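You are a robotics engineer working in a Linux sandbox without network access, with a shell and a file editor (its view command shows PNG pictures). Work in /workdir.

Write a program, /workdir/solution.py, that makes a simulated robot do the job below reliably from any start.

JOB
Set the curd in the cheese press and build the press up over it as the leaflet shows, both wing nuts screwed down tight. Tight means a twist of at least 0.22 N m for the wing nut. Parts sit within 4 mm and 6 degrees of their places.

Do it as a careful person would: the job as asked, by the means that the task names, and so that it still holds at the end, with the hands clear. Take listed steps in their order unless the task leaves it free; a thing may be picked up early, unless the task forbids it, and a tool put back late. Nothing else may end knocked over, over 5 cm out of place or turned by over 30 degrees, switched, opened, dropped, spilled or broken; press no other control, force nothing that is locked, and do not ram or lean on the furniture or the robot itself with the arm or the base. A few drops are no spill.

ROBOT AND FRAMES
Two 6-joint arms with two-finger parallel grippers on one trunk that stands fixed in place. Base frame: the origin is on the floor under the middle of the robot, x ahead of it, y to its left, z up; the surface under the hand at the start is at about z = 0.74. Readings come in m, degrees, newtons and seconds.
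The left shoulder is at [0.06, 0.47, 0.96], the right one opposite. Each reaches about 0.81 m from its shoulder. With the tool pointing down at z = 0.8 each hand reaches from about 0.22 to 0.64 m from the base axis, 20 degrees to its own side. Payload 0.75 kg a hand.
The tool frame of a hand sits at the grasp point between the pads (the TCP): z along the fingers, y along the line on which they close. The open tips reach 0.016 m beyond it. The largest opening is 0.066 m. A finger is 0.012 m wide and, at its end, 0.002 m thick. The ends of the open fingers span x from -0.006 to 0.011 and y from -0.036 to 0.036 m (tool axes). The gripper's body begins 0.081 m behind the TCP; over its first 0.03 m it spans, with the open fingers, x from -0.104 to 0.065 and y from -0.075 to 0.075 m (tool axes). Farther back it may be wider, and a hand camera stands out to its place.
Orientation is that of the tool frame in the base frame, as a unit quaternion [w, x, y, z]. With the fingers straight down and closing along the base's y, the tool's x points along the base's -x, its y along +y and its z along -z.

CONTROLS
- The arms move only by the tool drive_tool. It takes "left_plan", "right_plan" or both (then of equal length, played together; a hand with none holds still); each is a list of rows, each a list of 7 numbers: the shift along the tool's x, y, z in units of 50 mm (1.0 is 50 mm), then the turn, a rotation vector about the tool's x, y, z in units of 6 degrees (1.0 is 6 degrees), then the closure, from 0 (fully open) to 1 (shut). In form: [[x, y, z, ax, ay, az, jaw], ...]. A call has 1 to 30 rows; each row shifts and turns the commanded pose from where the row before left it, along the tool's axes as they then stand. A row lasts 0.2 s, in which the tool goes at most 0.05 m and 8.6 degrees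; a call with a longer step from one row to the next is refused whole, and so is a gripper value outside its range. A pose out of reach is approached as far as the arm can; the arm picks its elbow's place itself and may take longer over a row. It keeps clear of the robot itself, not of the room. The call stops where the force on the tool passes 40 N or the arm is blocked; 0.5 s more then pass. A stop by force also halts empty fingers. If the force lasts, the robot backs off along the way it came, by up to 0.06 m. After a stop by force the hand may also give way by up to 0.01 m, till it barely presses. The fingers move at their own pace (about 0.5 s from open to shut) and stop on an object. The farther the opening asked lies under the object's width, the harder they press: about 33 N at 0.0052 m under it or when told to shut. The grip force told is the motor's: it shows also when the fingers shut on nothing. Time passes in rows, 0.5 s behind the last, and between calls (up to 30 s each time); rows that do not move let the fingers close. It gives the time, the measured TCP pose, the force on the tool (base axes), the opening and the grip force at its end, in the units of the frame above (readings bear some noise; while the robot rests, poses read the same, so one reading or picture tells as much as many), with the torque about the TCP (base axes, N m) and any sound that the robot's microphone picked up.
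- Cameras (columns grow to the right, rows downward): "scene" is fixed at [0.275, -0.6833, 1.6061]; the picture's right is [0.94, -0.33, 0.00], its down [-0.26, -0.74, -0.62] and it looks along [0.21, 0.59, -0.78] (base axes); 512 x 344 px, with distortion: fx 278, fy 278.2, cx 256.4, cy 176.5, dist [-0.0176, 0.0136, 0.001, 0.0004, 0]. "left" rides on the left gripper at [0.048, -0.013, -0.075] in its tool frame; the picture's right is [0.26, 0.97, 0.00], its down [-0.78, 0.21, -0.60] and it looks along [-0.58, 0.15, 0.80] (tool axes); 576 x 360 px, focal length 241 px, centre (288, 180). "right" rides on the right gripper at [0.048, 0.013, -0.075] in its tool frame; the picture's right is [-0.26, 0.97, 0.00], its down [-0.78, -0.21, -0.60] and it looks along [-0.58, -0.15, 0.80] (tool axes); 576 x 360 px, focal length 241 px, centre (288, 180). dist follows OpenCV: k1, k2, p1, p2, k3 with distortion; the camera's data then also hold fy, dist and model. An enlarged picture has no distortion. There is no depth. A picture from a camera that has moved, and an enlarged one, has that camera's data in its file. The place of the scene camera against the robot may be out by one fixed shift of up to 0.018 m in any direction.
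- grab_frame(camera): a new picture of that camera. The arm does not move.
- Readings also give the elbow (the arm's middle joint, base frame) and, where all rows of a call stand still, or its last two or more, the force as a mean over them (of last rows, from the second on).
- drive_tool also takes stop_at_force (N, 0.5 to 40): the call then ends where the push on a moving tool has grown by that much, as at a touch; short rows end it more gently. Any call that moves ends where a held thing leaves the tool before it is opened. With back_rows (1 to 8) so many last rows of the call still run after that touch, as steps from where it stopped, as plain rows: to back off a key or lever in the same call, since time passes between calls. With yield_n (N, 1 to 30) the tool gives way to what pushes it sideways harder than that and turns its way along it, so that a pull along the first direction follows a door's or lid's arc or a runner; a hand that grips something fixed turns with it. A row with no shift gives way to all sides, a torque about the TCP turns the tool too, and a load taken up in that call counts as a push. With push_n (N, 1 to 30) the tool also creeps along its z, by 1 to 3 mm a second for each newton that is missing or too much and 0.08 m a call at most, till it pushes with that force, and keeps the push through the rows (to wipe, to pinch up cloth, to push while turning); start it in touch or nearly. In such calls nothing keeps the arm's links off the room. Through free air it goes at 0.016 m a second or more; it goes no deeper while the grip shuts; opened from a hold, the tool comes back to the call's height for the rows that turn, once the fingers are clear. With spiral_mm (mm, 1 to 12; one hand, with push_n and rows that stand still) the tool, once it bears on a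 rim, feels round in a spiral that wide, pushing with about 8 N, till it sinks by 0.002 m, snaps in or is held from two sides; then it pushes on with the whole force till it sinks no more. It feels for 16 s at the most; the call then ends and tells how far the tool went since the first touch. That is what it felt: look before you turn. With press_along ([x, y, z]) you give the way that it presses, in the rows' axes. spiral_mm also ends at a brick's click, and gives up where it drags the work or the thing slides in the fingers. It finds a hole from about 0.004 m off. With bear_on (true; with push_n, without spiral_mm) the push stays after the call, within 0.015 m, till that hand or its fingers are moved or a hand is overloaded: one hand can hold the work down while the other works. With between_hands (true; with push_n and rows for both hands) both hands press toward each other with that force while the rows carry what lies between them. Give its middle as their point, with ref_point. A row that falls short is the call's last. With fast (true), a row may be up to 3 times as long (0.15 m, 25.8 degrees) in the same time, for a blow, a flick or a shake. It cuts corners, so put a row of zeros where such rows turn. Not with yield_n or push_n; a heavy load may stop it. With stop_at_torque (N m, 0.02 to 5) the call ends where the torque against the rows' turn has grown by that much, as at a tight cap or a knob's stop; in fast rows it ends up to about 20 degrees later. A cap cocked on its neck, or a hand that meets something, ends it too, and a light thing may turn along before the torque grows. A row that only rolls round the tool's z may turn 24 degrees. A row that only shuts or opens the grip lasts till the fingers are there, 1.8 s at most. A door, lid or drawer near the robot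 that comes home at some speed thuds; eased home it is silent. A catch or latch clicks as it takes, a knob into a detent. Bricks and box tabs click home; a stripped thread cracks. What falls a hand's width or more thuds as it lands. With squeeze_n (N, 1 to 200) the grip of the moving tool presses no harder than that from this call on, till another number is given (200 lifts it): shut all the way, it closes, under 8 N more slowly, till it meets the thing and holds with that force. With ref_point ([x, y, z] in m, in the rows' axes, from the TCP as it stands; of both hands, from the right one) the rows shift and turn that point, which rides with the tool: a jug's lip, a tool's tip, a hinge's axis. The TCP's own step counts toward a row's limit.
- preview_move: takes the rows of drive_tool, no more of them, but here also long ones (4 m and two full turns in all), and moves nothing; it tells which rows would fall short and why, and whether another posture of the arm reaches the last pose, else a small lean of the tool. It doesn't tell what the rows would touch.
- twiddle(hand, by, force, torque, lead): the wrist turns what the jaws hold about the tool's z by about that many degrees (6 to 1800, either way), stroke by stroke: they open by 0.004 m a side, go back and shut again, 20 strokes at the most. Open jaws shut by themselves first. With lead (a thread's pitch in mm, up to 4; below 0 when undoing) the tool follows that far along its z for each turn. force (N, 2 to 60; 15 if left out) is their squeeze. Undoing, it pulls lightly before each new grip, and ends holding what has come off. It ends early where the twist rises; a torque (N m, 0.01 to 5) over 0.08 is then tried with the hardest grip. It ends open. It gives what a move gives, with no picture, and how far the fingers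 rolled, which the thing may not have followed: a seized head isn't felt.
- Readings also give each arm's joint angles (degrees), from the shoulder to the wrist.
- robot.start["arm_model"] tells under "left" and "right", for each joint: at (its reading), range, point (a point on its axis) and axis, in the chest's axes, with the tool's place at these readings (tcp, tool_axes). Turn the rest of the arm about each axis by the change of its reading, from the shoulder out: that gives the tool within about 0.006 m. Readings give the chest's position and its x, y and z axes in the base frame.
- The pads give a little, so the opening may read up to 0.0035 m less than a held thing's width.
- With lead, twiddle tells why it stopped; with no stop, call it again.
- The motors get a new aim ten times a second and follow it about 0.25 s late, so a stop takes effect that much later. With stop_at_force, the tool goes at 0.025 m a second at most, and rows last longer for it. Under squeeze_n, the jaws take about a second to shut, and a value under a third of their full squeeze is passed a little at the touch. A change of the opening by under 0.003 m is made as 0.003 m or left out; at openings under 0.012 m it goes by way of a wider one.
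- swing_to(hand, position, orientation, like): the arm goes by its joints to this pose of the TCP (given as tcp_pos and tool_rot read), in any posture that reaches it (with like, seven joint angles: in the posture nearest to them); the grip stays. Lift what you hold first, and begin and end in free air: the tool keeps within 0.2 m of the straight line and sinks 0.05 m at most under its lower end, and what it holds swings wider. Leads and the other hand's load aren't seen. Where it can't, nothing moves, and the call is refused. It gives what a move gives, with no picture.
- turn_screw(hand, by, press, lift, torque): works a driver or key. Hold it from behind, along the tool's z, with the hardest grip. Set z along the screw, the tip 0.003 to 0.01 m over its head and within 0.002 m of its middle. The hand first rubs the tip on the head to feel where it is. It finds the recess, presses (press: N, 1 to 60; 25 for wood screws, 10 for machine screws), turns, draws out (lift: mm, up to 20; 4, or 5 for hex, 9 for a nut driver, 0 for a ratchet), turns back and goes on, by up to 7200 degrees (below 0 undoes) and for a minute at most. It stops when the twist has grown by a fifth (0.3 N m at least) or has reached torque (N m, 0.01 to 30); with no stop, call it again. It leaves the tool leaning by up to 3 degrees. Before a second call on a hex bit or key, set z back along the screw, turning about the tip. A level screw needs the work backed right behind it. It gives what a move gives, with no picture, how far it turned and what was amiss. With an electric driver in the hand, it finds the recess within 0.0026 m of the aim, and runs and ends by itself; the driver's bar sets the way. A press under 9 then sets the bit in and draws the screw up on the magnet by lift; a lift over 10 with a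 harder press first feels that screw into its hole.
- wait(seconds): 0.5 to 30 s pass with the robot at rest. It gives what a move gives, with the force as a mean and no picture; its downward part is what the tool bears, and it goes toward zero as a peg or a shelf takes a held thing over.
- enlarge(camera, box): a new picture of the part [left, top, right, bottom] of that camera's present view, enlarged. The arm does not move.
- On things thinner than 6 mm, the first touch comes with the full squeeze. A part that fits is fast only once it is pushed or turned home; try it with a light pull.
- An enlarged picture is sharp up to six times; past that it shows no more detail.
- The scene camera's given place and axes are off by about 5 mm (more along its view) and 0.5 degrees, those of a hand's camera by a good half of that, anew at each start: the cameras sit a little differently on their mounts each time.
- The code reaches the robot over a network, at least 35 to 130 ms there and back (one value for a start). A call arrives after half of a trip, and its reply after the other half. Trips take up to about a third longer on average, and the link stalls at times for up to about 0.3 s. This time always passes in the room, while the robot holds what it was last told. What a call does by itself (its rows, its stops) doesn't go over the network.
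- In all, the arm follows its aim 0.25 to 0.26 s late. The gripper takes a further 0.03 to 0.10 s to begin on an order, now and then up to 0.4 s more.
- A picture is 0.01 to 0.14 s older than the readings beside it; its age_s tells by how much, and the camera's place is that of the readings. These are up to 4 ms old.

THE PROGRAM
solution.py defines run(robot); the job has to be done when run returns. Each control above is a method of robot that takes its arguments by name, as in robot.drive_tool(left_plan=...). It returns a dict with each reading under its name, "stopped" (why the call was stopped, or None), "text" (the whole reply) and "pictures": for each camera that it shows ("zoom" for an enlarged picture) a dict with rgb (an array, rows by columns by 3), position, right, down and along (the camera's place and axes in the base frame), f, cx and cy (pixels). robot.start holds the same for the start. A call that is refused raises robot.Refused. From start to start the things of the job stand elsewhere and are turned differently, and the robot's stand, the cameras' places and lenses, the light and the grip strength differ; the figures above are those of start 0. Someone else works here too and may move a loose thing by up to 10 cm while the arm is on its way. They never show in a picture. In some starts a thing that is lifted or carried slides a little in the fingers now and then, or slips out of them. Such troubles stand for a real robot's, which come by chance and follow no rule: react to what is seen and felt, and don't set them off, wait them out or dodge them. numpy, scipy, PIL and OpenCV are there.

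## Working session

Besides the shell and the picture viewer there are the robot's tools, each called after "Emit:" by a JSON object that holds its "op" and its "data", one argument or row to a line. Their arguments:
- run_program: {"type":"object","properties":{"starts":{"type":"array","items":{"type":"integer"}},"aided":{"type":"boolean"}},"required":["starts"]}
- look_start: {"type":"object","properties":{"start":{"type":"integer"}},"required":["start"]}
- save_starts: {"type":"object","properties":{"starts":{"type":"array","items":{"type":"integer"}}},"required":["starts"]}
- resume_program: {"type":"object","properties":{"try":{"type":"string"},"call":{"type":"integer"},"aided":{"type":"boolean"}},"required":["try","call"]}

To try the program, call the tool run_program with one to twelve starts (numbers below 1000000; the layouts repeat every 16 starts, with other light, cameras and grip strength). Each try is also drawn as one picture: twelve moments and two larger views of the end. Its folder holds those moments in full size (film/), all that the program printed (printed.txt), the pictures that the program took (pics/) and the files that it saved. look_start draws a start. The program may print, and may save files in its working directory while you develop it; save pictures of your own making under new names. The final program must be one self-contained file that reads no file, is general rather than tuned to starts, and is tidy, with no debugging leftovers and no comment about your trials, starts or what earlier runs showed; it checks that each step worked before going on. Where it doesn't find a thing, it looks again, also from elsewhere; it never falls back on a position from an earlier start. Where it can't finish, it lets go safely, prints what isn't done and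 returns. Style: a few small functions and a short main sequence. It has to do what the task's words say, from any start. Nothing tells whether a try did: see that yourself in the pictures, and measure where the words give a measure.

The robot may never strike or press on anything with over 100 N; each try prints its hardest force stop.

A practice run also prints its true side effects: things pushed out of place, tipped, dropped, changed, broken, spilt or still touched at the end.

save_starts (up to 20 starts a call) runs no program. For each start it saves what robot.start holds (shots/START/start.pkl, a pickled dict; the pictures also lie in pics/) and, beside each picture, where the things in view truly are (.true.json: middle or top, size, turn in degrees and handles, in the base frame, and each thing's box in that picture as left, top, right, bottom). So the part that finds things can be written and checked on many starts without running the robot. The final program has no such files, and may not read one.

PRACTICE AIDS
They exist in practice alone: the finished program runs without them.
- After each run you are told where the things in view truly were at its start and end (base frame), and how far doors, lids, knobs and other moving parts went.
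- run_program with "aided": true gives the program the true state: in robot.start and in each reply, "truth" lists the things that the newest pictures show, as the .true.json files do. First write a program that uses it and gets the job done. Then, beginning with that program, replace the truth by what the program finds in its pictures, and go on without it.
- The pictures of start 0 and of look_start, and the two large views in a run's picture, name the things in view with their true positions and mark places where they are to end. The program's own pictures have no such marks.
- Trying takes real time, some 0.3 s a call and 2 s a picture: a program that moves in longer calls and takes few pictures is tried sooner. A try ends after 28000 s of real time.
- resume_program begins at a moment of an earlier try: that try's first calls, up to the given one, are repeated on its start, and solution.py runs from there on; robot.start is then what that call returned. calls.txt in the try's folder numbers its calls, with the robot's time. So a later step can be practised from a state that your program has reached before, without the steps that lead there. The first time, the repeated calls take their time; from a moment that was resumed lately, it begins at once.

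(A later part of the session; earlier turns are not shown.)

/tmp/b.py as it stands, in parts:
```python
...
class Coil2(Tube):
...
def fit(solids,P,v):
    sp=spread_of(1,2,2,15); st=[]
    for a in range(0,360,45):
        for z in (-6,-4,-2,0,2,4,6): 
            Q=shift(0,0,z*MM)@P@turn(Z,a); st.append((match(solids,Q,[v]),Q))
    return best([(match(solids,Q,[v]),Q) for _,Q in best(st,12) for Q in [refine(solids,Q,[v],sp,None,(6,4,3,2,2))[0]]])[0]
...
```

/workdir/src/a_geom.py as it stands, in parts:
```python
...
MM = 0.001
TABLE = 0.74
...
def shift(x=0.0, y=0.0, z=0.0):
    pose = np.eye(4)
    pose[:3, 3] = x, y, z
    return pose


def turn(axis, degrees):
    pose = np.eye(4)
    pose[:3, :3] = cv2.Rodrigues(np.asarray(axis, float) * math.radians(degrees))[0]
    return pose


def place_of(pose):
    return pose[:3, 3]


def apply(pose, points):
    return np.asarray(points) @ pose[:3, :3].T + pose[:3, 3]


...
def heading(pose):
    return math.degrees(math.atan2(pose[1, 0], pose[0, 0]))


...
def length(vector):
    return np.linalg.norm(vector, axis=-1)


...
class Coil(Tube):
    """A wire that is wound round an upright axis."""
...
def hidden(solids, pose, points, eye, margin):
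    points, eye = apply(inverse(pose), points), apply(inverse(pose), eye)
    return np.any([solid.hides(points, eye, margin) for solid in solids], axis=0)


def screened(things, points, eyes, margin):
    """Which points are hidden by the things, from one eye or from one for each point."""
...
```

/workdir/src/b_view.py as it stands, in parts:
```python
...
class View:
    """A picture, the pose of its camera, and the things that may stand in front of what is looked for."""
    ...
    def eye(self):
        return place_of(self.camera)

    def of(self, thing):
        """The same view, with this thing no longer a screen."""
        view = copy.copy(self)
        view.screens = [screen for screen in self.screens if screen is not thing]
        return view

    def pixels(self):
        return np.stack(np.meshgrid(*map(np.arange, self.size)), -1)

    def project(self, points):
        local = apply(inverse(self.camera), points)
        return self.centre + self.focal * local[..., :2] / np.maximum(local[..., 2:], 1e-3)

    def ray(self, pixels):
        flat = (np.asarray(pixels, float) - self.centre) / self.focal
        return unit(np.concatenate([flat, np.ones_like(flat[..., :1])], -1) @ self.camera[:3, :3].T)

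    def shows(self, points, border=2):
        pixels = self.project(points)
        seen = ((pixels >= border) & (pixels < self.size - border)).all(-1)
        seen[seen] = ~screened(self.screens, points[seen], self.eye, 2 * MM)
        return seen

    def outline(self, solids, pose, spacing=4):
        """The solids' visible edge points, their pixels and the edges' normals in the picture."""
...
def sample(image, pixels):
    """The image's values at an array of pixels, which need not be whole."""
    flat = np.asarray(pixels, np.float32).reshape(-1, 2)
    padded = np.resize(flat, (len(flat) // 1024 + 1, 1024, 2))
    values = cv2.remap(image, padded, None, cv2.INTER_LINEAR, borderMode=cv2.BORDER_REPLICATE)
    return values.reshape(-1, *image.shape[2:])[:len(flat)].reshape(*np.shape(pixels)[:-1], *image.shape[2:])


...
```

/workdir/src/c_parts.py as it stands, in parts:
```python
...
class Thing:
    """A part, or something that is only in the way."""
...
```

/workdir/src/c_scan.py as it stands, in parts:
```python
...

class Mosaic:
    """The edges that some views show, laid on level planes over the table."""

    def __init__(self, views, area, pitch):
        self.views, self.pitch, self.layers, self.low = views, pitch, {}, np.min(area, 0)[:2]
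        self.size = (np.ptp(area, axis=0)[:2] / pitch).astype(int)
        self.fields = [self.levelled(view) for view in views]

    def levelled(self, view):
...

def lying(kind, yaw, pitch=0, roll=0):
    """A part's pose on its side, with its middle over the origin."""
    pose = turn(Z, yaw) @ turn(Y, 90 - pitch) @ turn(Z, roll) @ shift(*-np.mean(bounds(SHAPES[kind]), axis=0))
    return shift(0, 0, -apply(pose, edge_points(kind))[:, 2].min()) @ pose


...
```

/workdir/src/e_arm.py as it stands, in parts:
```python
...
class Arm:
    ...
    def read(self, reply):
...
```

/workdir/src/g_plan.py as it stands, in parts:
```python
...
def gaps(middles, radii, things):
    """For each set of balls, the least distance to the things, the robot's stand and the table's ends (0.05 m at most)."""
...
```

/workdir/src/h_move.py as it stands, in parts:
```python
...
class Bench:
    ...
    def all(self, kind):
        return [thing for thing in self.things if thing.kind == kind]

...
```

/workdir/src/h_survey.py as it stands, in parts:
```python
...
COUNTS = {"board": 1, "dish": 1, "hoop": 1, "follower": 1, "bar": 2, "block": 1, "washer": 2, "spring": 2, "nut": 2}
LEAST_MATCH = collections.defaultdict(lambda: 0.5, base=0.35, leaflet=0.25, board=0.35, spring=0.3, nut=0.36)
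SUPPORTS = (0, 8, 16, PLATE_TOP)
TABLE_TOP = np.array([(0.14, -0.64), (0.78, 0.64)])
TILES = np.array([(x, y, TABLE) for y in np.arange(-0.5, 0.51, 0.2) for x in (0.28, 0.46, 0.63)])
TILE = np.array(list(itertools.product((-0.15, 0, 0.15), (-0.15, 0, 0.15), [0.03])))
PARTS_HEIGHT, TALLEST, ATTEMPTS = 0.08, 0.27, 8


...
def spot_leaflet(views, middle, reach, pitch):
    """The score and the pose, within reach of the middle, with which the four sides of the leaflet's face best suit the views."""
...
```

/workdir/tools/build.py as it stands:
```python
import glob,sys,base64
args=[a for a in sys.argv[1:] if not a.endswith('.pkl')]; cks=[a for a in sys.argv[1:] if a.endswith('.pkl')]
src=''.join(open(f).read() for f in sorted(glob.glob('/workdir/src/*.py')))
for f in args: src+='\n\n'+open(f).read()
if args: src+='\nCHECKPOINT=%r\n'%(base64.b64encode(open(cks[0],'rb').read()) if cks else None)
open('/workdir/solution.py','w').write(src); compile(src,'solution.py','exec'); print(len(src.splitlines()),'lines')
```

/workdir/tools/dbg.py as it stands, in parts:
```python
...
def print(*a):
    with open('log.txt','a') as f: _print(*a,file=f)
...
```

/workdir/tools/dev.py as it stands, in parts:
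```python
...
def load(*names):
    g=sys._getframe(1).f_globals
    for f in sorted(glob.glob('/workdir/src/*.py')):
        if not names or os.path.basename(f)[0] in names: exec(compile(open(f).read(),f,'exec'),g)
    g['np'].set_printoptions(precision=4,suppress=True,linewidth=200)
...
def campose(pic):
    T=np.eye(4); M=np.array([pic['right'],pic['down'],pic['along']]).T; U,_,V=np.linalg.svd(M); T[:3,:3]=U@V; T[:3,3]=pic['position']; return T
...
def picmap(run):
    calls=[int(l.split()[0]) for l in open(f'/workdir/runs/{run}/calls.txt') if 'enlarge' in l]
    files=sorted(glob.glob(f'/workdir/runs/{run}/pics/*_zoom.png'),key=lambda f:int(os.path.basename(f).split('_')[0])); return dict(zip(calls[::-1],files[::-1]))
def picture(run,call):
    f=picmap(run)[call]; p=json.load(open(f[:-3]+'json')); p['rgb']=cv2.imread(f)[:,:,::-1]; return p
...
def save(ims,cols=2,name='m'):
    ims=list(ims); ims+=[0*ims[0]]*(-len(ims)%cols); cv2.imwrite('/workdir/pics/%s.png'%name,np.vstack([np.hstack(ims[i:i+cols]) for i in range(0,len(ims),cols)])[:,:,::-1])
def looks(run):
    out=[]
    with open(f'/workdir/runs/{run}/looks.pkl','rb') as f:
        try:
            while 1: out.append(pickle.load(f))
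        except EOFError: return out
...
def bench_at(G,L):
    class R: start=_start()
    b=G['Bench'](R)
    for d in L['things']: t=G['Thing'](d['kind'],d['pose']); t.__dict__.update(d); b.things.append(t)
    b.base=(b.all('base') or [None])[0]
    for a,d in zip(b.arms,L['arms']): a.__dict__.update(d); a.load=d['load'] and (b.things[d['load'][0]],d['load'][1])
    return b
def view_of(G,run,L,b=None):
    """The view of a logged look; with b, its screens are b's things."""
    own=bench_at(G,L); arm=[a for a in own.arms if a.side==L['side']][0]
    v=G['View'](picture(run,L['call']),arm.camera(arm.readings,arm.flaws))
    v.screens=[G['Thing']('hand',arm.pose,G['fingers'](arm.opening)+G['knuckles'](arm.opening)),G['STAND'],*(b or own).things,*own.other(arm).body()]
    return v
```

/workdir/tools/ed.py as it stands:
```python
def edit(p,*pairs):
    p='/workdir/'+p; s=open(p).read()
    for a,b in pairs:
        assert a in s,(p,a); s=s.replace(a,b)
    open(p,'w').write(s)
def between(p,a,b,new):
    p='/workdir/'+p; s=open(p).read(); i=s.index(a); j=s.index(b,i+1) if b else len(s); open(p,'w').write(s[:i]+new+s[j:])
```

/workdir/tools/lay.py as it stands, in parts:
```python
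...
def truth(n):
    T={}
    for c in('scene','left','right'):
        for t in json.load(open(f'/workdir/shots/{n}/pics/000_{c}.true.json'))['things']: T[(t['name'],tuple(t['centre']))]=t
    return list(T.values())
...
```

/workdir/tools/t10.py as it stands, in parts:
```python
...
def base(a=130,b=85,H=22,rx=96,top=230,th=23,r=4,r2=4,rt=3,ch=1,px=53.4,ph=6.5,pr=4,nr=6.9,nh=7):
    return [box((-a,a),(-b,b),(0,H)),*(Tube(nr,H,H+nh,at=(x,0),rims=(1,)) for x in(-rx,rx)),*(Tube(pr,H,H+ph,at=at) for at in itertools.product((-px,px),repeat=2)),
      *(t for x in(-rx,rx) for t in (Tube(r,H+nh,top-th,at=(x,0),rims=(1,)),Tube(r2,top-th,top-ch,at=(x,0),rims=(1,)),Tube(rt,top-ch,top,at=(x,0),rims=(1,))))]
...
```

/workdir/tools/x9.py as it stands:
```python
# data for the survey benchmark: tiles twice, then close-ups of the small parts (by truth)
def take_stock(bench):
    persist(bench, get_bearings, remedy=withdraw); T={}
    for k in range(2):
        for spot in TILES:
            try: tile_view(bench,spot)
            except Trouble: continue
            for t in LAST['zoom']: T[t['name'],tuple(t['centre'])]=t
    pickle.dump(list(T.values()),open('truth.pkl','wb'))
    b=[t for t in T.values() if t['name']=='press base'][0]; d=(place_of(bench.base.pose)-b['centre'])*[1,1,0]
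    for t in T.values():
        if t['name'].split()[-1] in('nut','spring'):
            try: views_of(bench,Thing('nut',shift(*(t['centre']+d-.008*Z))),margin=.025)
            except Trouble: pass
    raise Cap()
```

```bash
cd /workdir; cat > /tmp/c.py <<'E'
import sys; sys.path.insert(0,'/tmp')
exec(open('/tmp/b.py').read().split("if __name__")[0])
ims=[]
def dots(v,items,k):
    im=cv2.resize(np.clip(v.colours,0,255).astype(np.uint8),None,fx=k,fy=k,interpolation=cv2.INTER_CUBIC); im=(255*(im/255.)**.7).astype(np.uint8)
    for (S,P),col in zip(items,[(0,255,0),(255,0,255)]):
        for u in (v.outline(S,P,1)[1]+.5)*k-.5: cv2.circle(im,(int(u[0]),int(u[1])),1,col,-1)
    return im
for P,v,_ in D[:12]:
    S=[Coil2(9,40,1.8,8)]; im=np.pad(dots(v,[(S,fit(S,P,v)[1])],2),((200,200),(200,200),(0,0))); c=(2*v.project(apply(P,[0,0,.022]))).astype(int)+200
    ims.append(im[c[1]-215:c[1]+215,c[0]-140:c[0]+140])
save([i for i in ims if i.shape==(430,280,3)],4)
E
OMP_NUM_THREADS=1 python3 /tmp/c.py
```

```text
(no output)
```

View /workdir/pics/m.png

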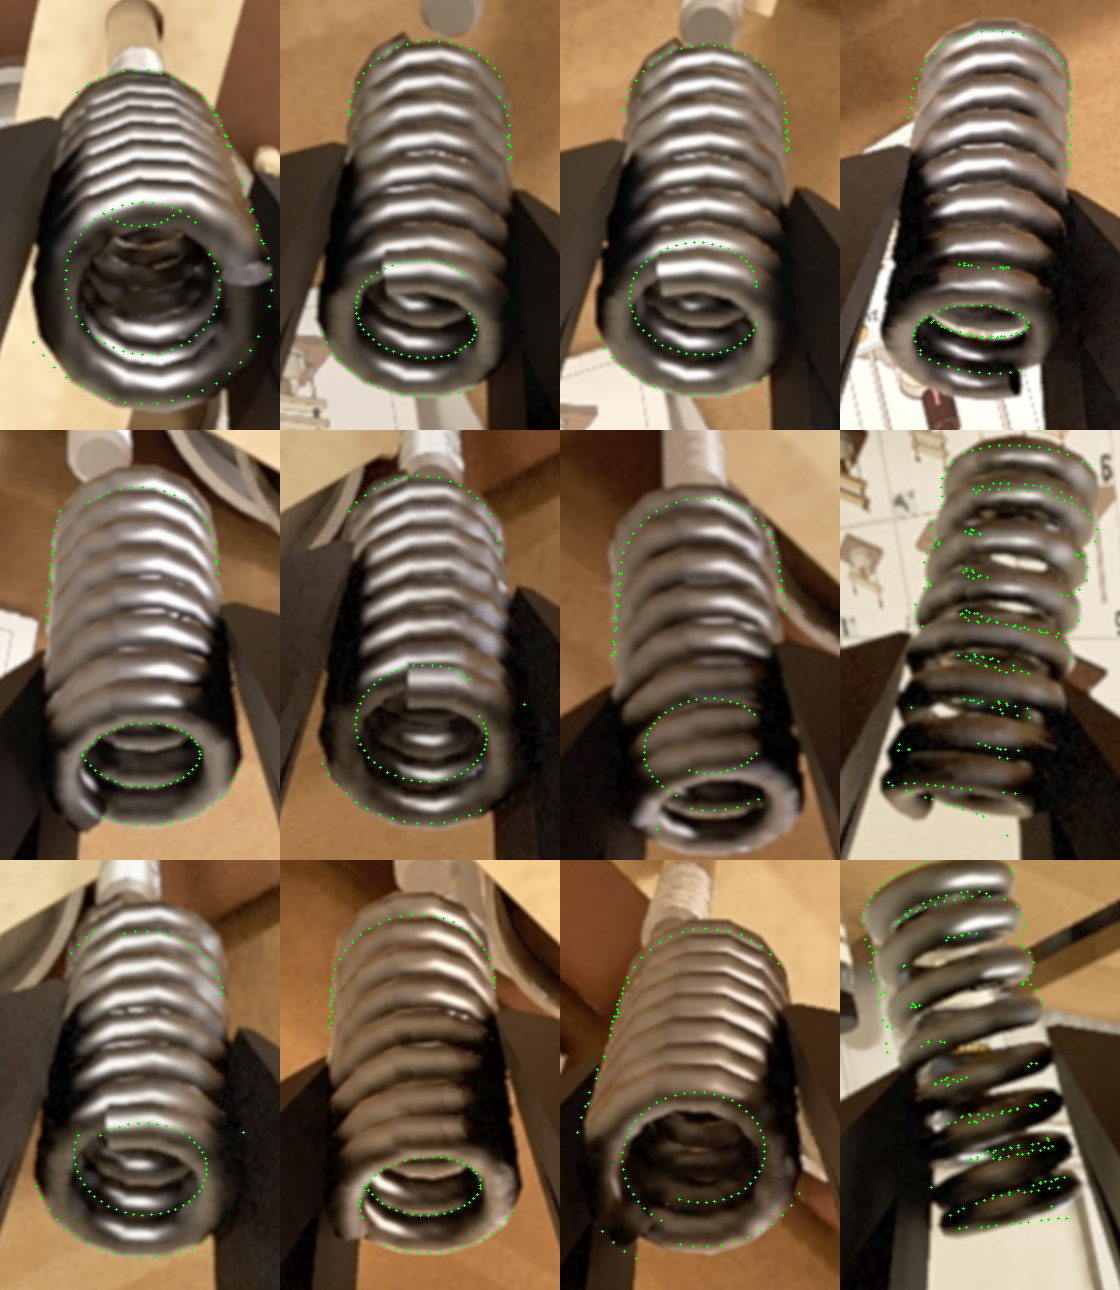

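```bash
cd /workdir; python3 - <<'E'
import sys; sys.path.insert(0,'/workdir/tools')
from ed import *
between('src/a_geom.py','class Coil(Tube):','class Block:','')
E
cat > /tmp/a.py <<'E'
import sys,re; sys.path.insert(0,'/workdir/tools')
from dev import *
load()
for s in (8,2,14,9,13,15):
    run=f'033_start{s}'; Ls=[L for L in looks(run) if 'measure_leaflet' in L['by']]; T=pickle.load(open(f'runs/{run}/truth.pkl','rb'))
    t=[t for t in T if t['name']=='leaflet'][0]; b=bench_at(globals(),Ls[-1])
    vs=[view_of(globals(),run,L,b).of(b.all('leaflet')[0]) for L in Ls[-4:]]; t0=time.time()
    sc,P=spot_leaflet(vs,place_of(b.all('leaflet')[0].pose)+.025*X,.08,.004); print(s,'%.2f'%sc,((place_of(P)-t['centre'])*1e3)[:2].round(),round(heading(P)-t['yaw']),'%.1fs'%(time.time()-t0),end=' | ')
    for c in sorted(picmap(run))[:1]:
        p=picture(run,c); sc,P=spot_leaflet([View(p,campose(p))],np.array([.7,0,TABLE]),.6,.008); print('%.2f'%sc,((place_of(P)-t['centre'])*1e3)[:2].round(),round(heading(P)-t['yaw']))
E
OMP_NUM_THREADS=1 python3 /tmp/a.py; python3 tools/build.py tools/dbg.py tools/x9.py
```

```text
8 0.57 [-4. -2.] 0 2.9s | 0.64 [8. 6.] 2
2 0.67 [5. 1.] 1 3.1s | 0.59 [1. 5.] 1
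14 0.63 [-7. -4.] 1 3.0s | 0.62 [5. 0.] -1
9 0.60 [ 1. -4.] 1 2.7s | 0.58 [ 17. -12.] -1
13 0.54 [4. 1.] 2 3.0s | 0.46 [ 16. -51.] -2
15 0.56 [-1. -8.] 0 3.1s | 0.58 [ 7. -8.] -2
1906 lines
```

```bash
cd /workdir; sed -i 's/leaflet=0.25/leaflet=0.35/' src/h_survey.py; python3 tools/build.py tools/dbg.py tools/x9.py
```

```text
1906 lines
```

Emit:
{"op": "run_program", "data": {
  "starts": [0,1,5,6,7],
  "aided": true
}}

```text
start 0: the program ran to its end; ended at 391 s after 172 calls; force stops 0; side effects: none; picture: runs/034_start0/film.png
truly, at the start (base frame, m): press base middle [0.425, -0.034, 0.857], turned -95.0 degrees; whey dish middle [0.323, 0.253, 0.752], turned 163.0 degrees; curd hoop middle [0.631, 0.119, 0.777], turned -166.0 degrees; round follower middle [0.601, 0.397, 0.756], turned 79.0 degrees; pusher block middle [0.238, 0.01, 0.762], turned -37.0 degrees; cross bar middle [0.226, -0.338, 0.749], turned -80.0 degrees; coil spring middle [0.553, -0.181, 0.76], turned -81.0 degrees; coil spring middle [0.598, -0.303, 0.76], turned -8.0 degrees; cross bar middle [0.348, -0.36, 0.749], turned -85.0 degrees; brass washer middle [0.505, -0.347, 0.757], turned -73.0 degrees; brass washer middle [0.521, -0.4, 0.757], turned -73.0 degrees; wing nut middle [0.587, -0.033, 0.748], turned 37.0 degrees; wing nut middle [0.251, -0.112, 0.748], turned 26.0 degrees; press parts board middle [0.475, -0.335, 0.751], turned -73.0 degrees
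truly, at the end (base frame, m): press base middle [0.425, -0.034, 0.857], turned -95.0 degrees; whey dish middle [0.323, 0.253, 0.752], turned 163.0 degrees; curd hoop middle [0.631, 0.119, 0.777], turned -166.0 degrees; round follower middle [0.601, 0.397, 0.756], turned 79.0 degrees; pusher block middle [0.238, 0.01, 0.762], turned -37.0 degrees; cross bar middle [0.226, -0.338, 0.749], turned -80.0 degrees; coil spring middle [0.553, -0.181, 0.76], turned -81.0 degrees; coil spring middle [0.598, -0.303, 0.76], turned -8.0 degrees; cross bar middle [0.348, -0.36, 0.749], turned -85.0 degrees; brass washer middle [0.505, -0.347, 0.757], turned -73.0 degrees; brass washer middle [0.521, -0.4, 0.757], turned -73.0 degrees; wing nut middle [0.587, -0.033, 0.748], turned 37.0 degrees; wing nut middle [0.251, -0.112, 0.748], turned 26.0 degrees; press parts board middle [0.475, -0.335, 0.751], turned -73.0 degrees

start 1: the program ran to its end; ended at 392 s after 176 calls; force stops 0; side effects: none; picture: runs/034_start1/film.png
truly, at the start (base frame, m): press base middle [0.392, -0.069, 0.857], turned -86.0 degrees; whey dish middle [0.271, 0.181, 0.752], turned -89.0 degrees; curd hoop middle [0.587, 0.068, 0.777], turned 99.0 degrees; round follower middle [0.373, 0.335, 0.756], turned -43.0 degrees; pusher block middle [0.231, 0.355, 0.762], turned -173.0 degrees; cross bar middle [0.224, -0.275, 0.749], turned -93.0 degrees; coil spring middle [0.541, -0.06, 0.76], turned -9.0 degrees; coil spring middle [0.524, -0.023, 0.76], turned 0.0 degrees; cross bar middle [0.284, -0.36, 0.749], turned -89.0 degrees; brass washer middle [0.449, -0.36, 0.757], turned -84.0 degrees; brass washer middle [0.454, -0.415, 0.757], turned -84.0 degrees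; wing nut middle [0.42, -0.496, 0.748], turned -109.0 degrees; wing nut middle [0.381, -0.299, 0.756], turned 10.0 degrees; press parts board middle [0.422, -0.343, 0.751], turned -84.0 degrees; leaflet middle [0.69, -0.277, 0.873], turned -87.0 degrees
truly, at the end (base frame, m): press base middle [0.392, -0.069, 0.857], turned -86.0 degrees; whey dish middle [0.271, 0.181, 0.752], turned -89.0 degrees; curd hoop middle [0.587, 0.068, 0.777], turned 99.0 degrees; round follower middle [0.373, 0.335, 0.756], turned -43.0 degrees; pusher block middle [0.231, 0.355, 0.762], turned -173.0 degrees; cross bar middle [0.224, -0.275, 0.749], turned -93.0 degrees; coil spring middle [0.541, -0.06, 0.76], turned -9.0 degrees; coil spring middle [0.524, -0.023, 0.76], turned 0.0 degrees; cross bar middle [0.284, -0.36, 0.749], turned -89.0 degrees; brass washer middle [0.449, -0.36, 0.757], turned -84.0 degrees; brass washer middle [0.454, -0.415, 0.757], turned -84.0 degrees; wing nut middle [0.42, -0.496, 0.748], turned -109.0 degrees; wing nut middle [0.381, -0.299, 0.756], turned 10.0 degrees; press parts board middle [0.422, -0.343, 0.751], turned -84.0 degrees; leaflet middle [0.69, -0.277, 0.873], turned -87.0 degrees

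start 5: the program ran to its end; ended at 395 s after 174 calls; force stops 0; side effects: none; picture: runs/034_start5/film.png
truly, at the start (base frame, m): press base middle [0.424, 0.018, 0.857], turned -88.0 degrees; whey dish middle [0.303, 0.245, 0.752], turned -90.0 degrees; curd hoop middle [0.554, 0.229, 0.777], turned -97.0 degrees; round follower middle [0.508, 0.378, 0.756], turned 179.0 degrees; pusher block middle [0.303, 0.407, 0.762], turned -141.0 degrees; cross bar middle [0.249, -0.256, 0.749], turned 110.0 degrees; coil spring middle [0.24, 0.002, 0.76], turned 114.0 degrees; coil spring middle [0.551, -0.268, 0.76], turned 60.0 degrees; cross bar middle [0.353, -0.301, 0.749], turned -88.0 degrees; brass washer middle [0.49, -0.305, 0.757], turned -90.0 degrees; brass washer middle [0.49, -0.36, 0.757], turned -90.0 degrees; wing nut middle [0.512, -0.189, 0.756], turned -140.0 degrees; wing nut middle [0.549, -0.407, 0.748], turned -112.0 degrees; press parts board middle [0.465, -0.285, 0.751], turned -90.0 degrees; leaflet middle [0.711, -0.237, 0.873], turned -82.0 degrees
truly, at the end (base frame, m): press base middle [0.424, 0.018, 0.857], turned -88.0 degrees; whey dish middle [0.303, 0.245, 0.752], turned -90.0 degrees; curd hoop middle [0.554, 0.229, 0.777], turned -97.0 degrees; round follower middle [0.508, 0.378, 0.756], turned 179.0 degrees; pusher block middle [0.303, 0.407, 0.762], turned -141.0 degrees; cross bar middle [0.249, -0.256, 0.749], turned 110.0 degrees; coil spring middle [0.24, 0.002, 0.76], turned 114.0 degrees; coil spring middle [0.551, -0.268, 0.76], turned 60.0 degrees; cross bar middle [0.353, -0.301, 0.749], turned -88.0 degrees; brass washer middle [0.49, -0.305, 0.757], turned -90.0 degrees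; brass washer middle [0.49, -0.36, 0.757], turned -90.0 degrees; wing nut middle [0.512, -0.189, 0.756], turned -140.0 degrees; wing nut middle [0.549, -0.407, 0.748], turned -112.0 degrees; press parts board middle [0.465, -0.285, 0.751], turned -90.0 degrees

start 6: the program ran to its end; ended at 412 s after 178 calls; force stops 0; side effects: none; picture: runs/034_start6/film.png
truly, at the start (base frame, m): press base middle [0.422, -0.016, 0.857], turned -88.0 degrees; whey dish middle [0.301, 0.243, 0.752], turned -82.0 degrees; curd hoop middle [0.521, 0.227, 0.777], turned -126.0 degrees; round follower middle [0.55, 0.373, 0.756], turned 162.0 degrees; pusher block middle [0.283, 0.508, 0.762], turned 166.0 degrees; cross bar middle [0.255, -0.059, 0.749], turned 113.0 degrees; coil spring middle [0.419, -0.379, 0.768], turned -97.0 degrees; cross bar middle [0.329, -0.317, 0.749], turned -79.0 degrees; brass washer middle [0.49, -0.305, 0.757], turned -90.0 degrees; brass washer middle [0.49, -0.36, 0.757], turned -90.0 degrees; wing nut middle [0.532, -0.43, 0.748], turned -46.0 degrees; wing nut middle [0.549, -0.254, 0.748], turned 102.0 degrees; press parts board middle [0.465, -0.285, 0.751], turned -90.0 degrees; leaflet middle [0.741, -0.27, 0.873], turned -87.0 degrees
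truly, at the end (base frame, m): press base middle [0.422, -0.016, 0.857], turned -88.0 degrees; whey dish middle [0.301, 0.243, 0.752], turned -82.0 degrees; curd hoop middle [0.521, 0.227, 0.777], turned -126.0 degrees; round follower middle [0.55, 0.373, 0.756], turned 162.0 degrees; pusher block middle [0.283, 0.508, 0.762], turned 166.0 degrees; cross bar middle [0.255, -0.059, 0.749], turned 113.0 degrees; coil spring middle [0.419, -0.379, 0.768], turned -97.0 degrees; coil spring middle [0.55, 0.088, 0.76], turned 105.0 degrees; cross bar middle [0.329, -0.317, 0.749], turned -79.0 degrees; brass washer middle [0.49, -0.305, 0.757], turned -90.0 degrees; brass washer middle [0.49, -0.36, 0.757], turned -90.0 degrees; wing nut middle [0.532, -0.43, 0.748], turned -46.0 degrees; wing nut middle [0.549, -0.254, 0.748], turned 102.0 degrees; press parts board middle [0.465, -0.285, 0.751], turned -90.0 degrees; leaflet middle [0.741, -0.27, 0.873], turned -87.0 degrees

start 7: the program ran to its end; ended at 410 s after 171 calls; force stops 0; side effects: none; picture: runs/034_start7/film.png
truly, at the start (base frame, m): press base middle [0.465, 0.05, 0.857], turned -90.0 degrees; whey dish middle [0.344, 0.277, 0.752], turned 96.0 degrees; curd hoop middle [0.652, 0.079, 0.777], turned -15.0 degrees; round follower middle [0.446, 0.463, 0.756], turned 115.0 degrees; pusher block middle [0.301, 0.424, 0.762], turned -61.0 degrees; cross bar middle [0.306, -0.166, 0.749], turned 89.0 degrees; coil spring middle [0.496, -0.373, 0.76], turned -56.0 degrees; coil spring middle [0.607, -0.068, 0.76], turned 17.0 degrees; cross bar middle [0.383, -0.278, 0.749], turned -102.0 degrees; brass washer middle [0.553, -0.244, 0.757], turned -86.0 degrees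; brass washer middle [0.557, -0.299, 0.757], turned -86.0 degrees; wing nut middle [0.589, -0.373, 0.748], turned -23.0 degrees; press parts board middle [0.527, -0.226, 0.751], turned -86.0 degrees; leaflet middle [0.762, -0.272, 0.873], turned -90.0 degrees
truly, at the end (base frame, m): press base middle [0.465, 0.05, 0.857], turned -90.0 degrees; whey dish middle [0.344, 0.277, 0.752], turned 96.0 degrees; curd hoop middle [0.652, 0.079, 0.777], turned -15.0 degrees; round follower middle [0.446, 0.463, 0.756], turned 115.0 degrees; pusher block middle [0.301, 0.424, 0.762], turned -61.0 degrees; cross bar middle [0.306, -0.166, 0.749], turned 89.0 degrees; coil spring middle [0.607, -0.068, 0.76], turned 17.0 degrees; cross bar middle [0.383, -0.278, 0.749], turned -102.0 degrees; brass washer middle [0.553, -0.244, 0.757], turned -86.0 degrees; brass washer middle [0.557, -0.299, 0.757], turned -86.0 degrees; wing nut middle [0.524, -0.104, 0.748], turned 179.0 degrees; wing nut middle [0.589, -0.373, 0.748], turned -23.0 degrees; press parts board middle [0.527, -0.226, 0.751], turned -86.0 degrees; leaflet middle [0.762, -0.272, 0.873], turned -90.0 degrees
```

```bash
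cd /workdir; cat > tools/h7.py <<'E'
# busy-spot benchmark
from dev import *
load()
RUNS=['033_start%d'%s for s in (9,13,2,8,15,14)]+['034_start%d'%s for s in (0,1,5,6,7)]
def setup(run):
    Ls=looks(run); T=pickle.load(open(f'runs/{run}/truth.pkl','rb')); b=bench_at(globals(),Ls[-1])
    bt=[t for t in T if t['name']=='press base'][0]; d=(place_of(b.base.pose)-bt['centre'])*[1,1,0]; small=[]
    for t in T:
        k=t['name'].split()[-1]; c=np.array(t['centre'])+d
        if k in('dish','hoop','follower','block','bar','board'): b.things.append(Thing(k,shift(*c[:2],TABLE)@turn(Z,t['yaw'])))
        if k in('nut','spring','washer'): small.append((k,c,t))
    return Ls,b,small
if __name__=='__main__':
  for run in RUNS:
    Ls,b,small=setup(run); tiles=[L for L in Ls if 'tile_view' in L['by']]
    for part in (tiles[:18],tiles[18:]):
        views=[view_of(globals(),run,L,b) for L in part]; t0=time.time(); out=[]; left=list(small)
        for s,p in itertools.islice(busy_spots(views,b.things),12):
            hit=[x for x in left if length((x[1]-p)[:2])<.022]
            out.append('%.0f%s'%(s*1e3,hit[0][0][0].upper() if hit else '(%d,%d)'%tuple(p[:2]*100)))
            left=[x for x in left if not any(x is h for h in hit[:1])]
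        print(run[9:],' '.join(out),'MISS' if left else '',[(x[0],x[1][:2].round(2).tolist()) for x in left] or '','%.0fs'%(time.time()-t0),flush=True)
E
cat > /tmp/e.py <<'E'
import sys; sys.path.insert(0,'/workdir/tools')
from ed import *
edit('src/c_scan.py',('''def lying(kind, yaw''','''def clutter(view):
    """For each pixel: how many clear edges of all directions lie round it, and how much of that ground is free.
    The screens' edges do not count, and only the broad faces of wooden ones are free."""
    far = view.eye + view.ray(view.pixels()[2::4, 2::4]).reshape(-1, 3)
    taken = screened([thing for thing in view.screens if thing.kind not in WOODEN], far, view.eye, 4 * MM)
    for thing in view.screens:
        for solid in thing.solids if thing.kind in WOODEN else ():
            taken |= hidden([solid], thing.pose, far, view.eye, 2.5 * MM) > hidden([solid], thing.pose, far, view.eye, -3.5 * MM)
    free = cv2.resize(np.float32(~taken).reshape(view.size[1] // 4, -1), view.size)[..., None]
    grain, blur = view.grain * length(view.grain)[..., None] ** 3 * free, 0.008 * view.focal / (view.eye[2] - TABLE)
    busy = cv2.GaussianBlur(length(grain), (0, 0), blur) - length(cv2.GaussianBlur(grain, (0, 0), blur))
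    return np.dstack([busy, cv2.GaussianBlur(free, (0, 0), blur)])


def busy_spots(views, things):
    """Places on the table or on the things at which something else seems to lie, with scores: the clearest first."""
    grid = np.array(list(itertools.product(*(np.arange(*ends, 5 * MM) for ends in TABLE_TOP.T), [0])))
    spots = np.concatenate([grid[(gaps(grid[:, None] + (level - MM) * Z, 0, things) < 0) | (level == TABLE)] + (level + 8 * MM) * Z
                            for level in levels(things)])
    spots, total = spots[gaps(spots[:, None], 0, things) > 4 * MM], 0
    for view in views:
        total += view.shows(spots)[:, None] * sample(clutter(view), view.project(spots))
    scores = total[:, 0] / (total[:, 1] + 0.5)
    while scores.max() > 0:
        spot = spots[scores.argmax()]
        yield scores.max(), spot
        scores[length(spots - spot) < 0.025] = 0


def levels(things):
    """The heights of the table and of the broad tops of the things."""
    tops = {apply(thing.pose, solid.corners)[:, 2].max() for thing in things if thing.kind in WOODEN for solid in thing.solids[:1]}
    return sorted({TABLE, *np.round(list(tops), 3)})


def lying(kind, yaw'''),('''class Mosaic:''','''TABLE_TOP = np.array([(0.14, -0.64), (0.78, 0.64)])
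WOODEN = ("board", "base", "bar")


class Mosaic:'''))
edit('src/h_survey.py',("TABLE_TOP = np.array([(0.14, -0.64), (0.78, 0.64)])\n",""))
E
python3 /tmp/e.py; OMP_NUM_THREADS=1 python3 tools/h7.py
```

```text
9 410S 392N 370S 364N 290(77,30) 275W 269W 244(41,-39) 237(76,33) 212(75,31) 199(34,-51) 198(37,-38)   3s
9 448S 375S 356N 321N 310W 260W 234(77,29) 217(34,-52) 216(40,-52) 209(41,-39) 198(75,31) 191(76,43)   3s
13 394S 358S 352N 312N 218W 216(37,-44) 209(50,-40) 200(42,-32) 196W 194(59,6) 190(55,-28) 179(55,-36)   3s
13 487S 399S 314N 275N 272(46,-31) 247(46,-34) 230W 227W 209(52,6) 204(37,-44) 190(42,-33) 173(56,-34)   3s
2 444N 406S 327N 305(64,-30) 271(66,-16) 248(63,-40) 231(67,-25) 226(66,-5) 226(67,-28) 214(57,-30) 212(39,-13) 204(60,-22) MISS [('spring', [0.23, -0.13]), ('washer', [0.45, -0.34]), ('washer', [0.46, -0.4])] 3s
2 442S 396N 333N 313(64,-30) 303(67,-26) 281(64,-39) 247(48,-42) 240(67,-22) 238(60,-23) 232(57,-30) 226(66,-16) 222(67,-5) MISS [('spring', [0.23, -0.13]), ('washer', [0.45, -0.34]), ('washer', [0.46, -0.4])] 3s
8 421S 388N 383S 350N 283(21,60) 277(74,-40) 253(62,-16) 249(70,-32) 244(47,-29) 223(56,-61) 221(33,11) 213(51,-61) MISS [('washer', [0.53, -0.28]), ('washer', [0.54, -0.34])] 3s
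8 397S 372N 362S 356N 274(72,-16) 263(47,-29) 259(69,-42) 256(47,-25) 245(73,-29) 242(62,-17) 237(70,-33) 226(73,-34) MISS [('washer', [0.53, -0.28]), ('washer', [0.54, -0.34])] 3s
15 402S 365S 352N 287N 271(63,-5) 231(47,-29) 223(60,-6) 192(30,-31) 188(30,1) 186W 184(38,-12) 171W   3s
15 437S 407S 340N 310N 268(64,-4) 232(47,-29) 231(62,-6) 199(62,-2) 198(43,-42) 195(38,-12) 173W 170(34,-1) MISS [('washer', [0.54, -0.31])] 3s
14 392N 387N 299(64,-41) 253(65,-1) 243(65,-32) 241(67,-27) 227S 214(56,-15) 206(53,-61) 199S 190W 189(29,9) MISS [('washer', [0.48, -0.31])] 3s
14 394S 364N 356N 315S 282(64,-41) 239(65,-1) 214(67,-27) 208(25,1) 206(66,-40) 205(67,-15) 194W 191(42,-23) MISS [('washer', [0.48, -0.26])] 3s
0 449S 436S 387N 270(62,-30) 239W 237N 194(61,-2) 176(27,-1) 173(23,-45) 172(57,-5) 170(45,-44) 164W   3s
0 447S 436S 393N 360N 213(25,-2) 212(23,-12) 206(62,-30) 197(27,-10) 190(61,-3) 186(27,0) 182W 174(26,-45) MISS [('washer', [0.52, -0.4])] 3s
1 436N 391N 370S 365S 283(76,37) 268(40,-30) 256(47,-42) 231(41,-46) 219(40,-50) 198(53,0) 197(36,-31) 185W MISS [('washer', [0.44, -0.36])] 3s
1 428N 389S 388N 357S 295(75,37) 261W 255(55,-3) 255(76,39) 238W 231(40,-50) 224(41,-46) 212(74,39)   3s
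5 405S 348N 316N 237(51,-20) 211(53,-41) 209W 203(48,-19) 202W 199(38,-41) 182(77,44) 177(27,0) 169(49,-25) MISS [('spring', [0.24, 0.0])] 3s
5 342S 299N 296N 294S 216(51,-20) 214(55,-37) 214W 211W 203(50,-37) 203(38,-41) 200(53,-41) 188(57,-26)   3s
6 393S 389N 363S 348N 256(32,-16) 231(54,-44) 221W 210(37,-42) 195(57,7) 191W 174(56,-26) 162(51,-41)   3s
6 409N 401S 354S 301N 234W 219(32,-16) 216(37,-42) 215(54,-44) 207W 204(51,-41) 201(56,-26) 177(57,8)   3s
7 422S 380N 365S 298N 266(21,61) 256W 234W 227(20,59) 226(62,-8) 222(59,-39) 209(33,40) 206(63,-5)   3s
7 400S 379S 317N 314N 224(51,-10) 223W 210(33,40) 207W 201(59,-39) 198(62,-8) 194(55,-8) 190(55,-37)   3s
```

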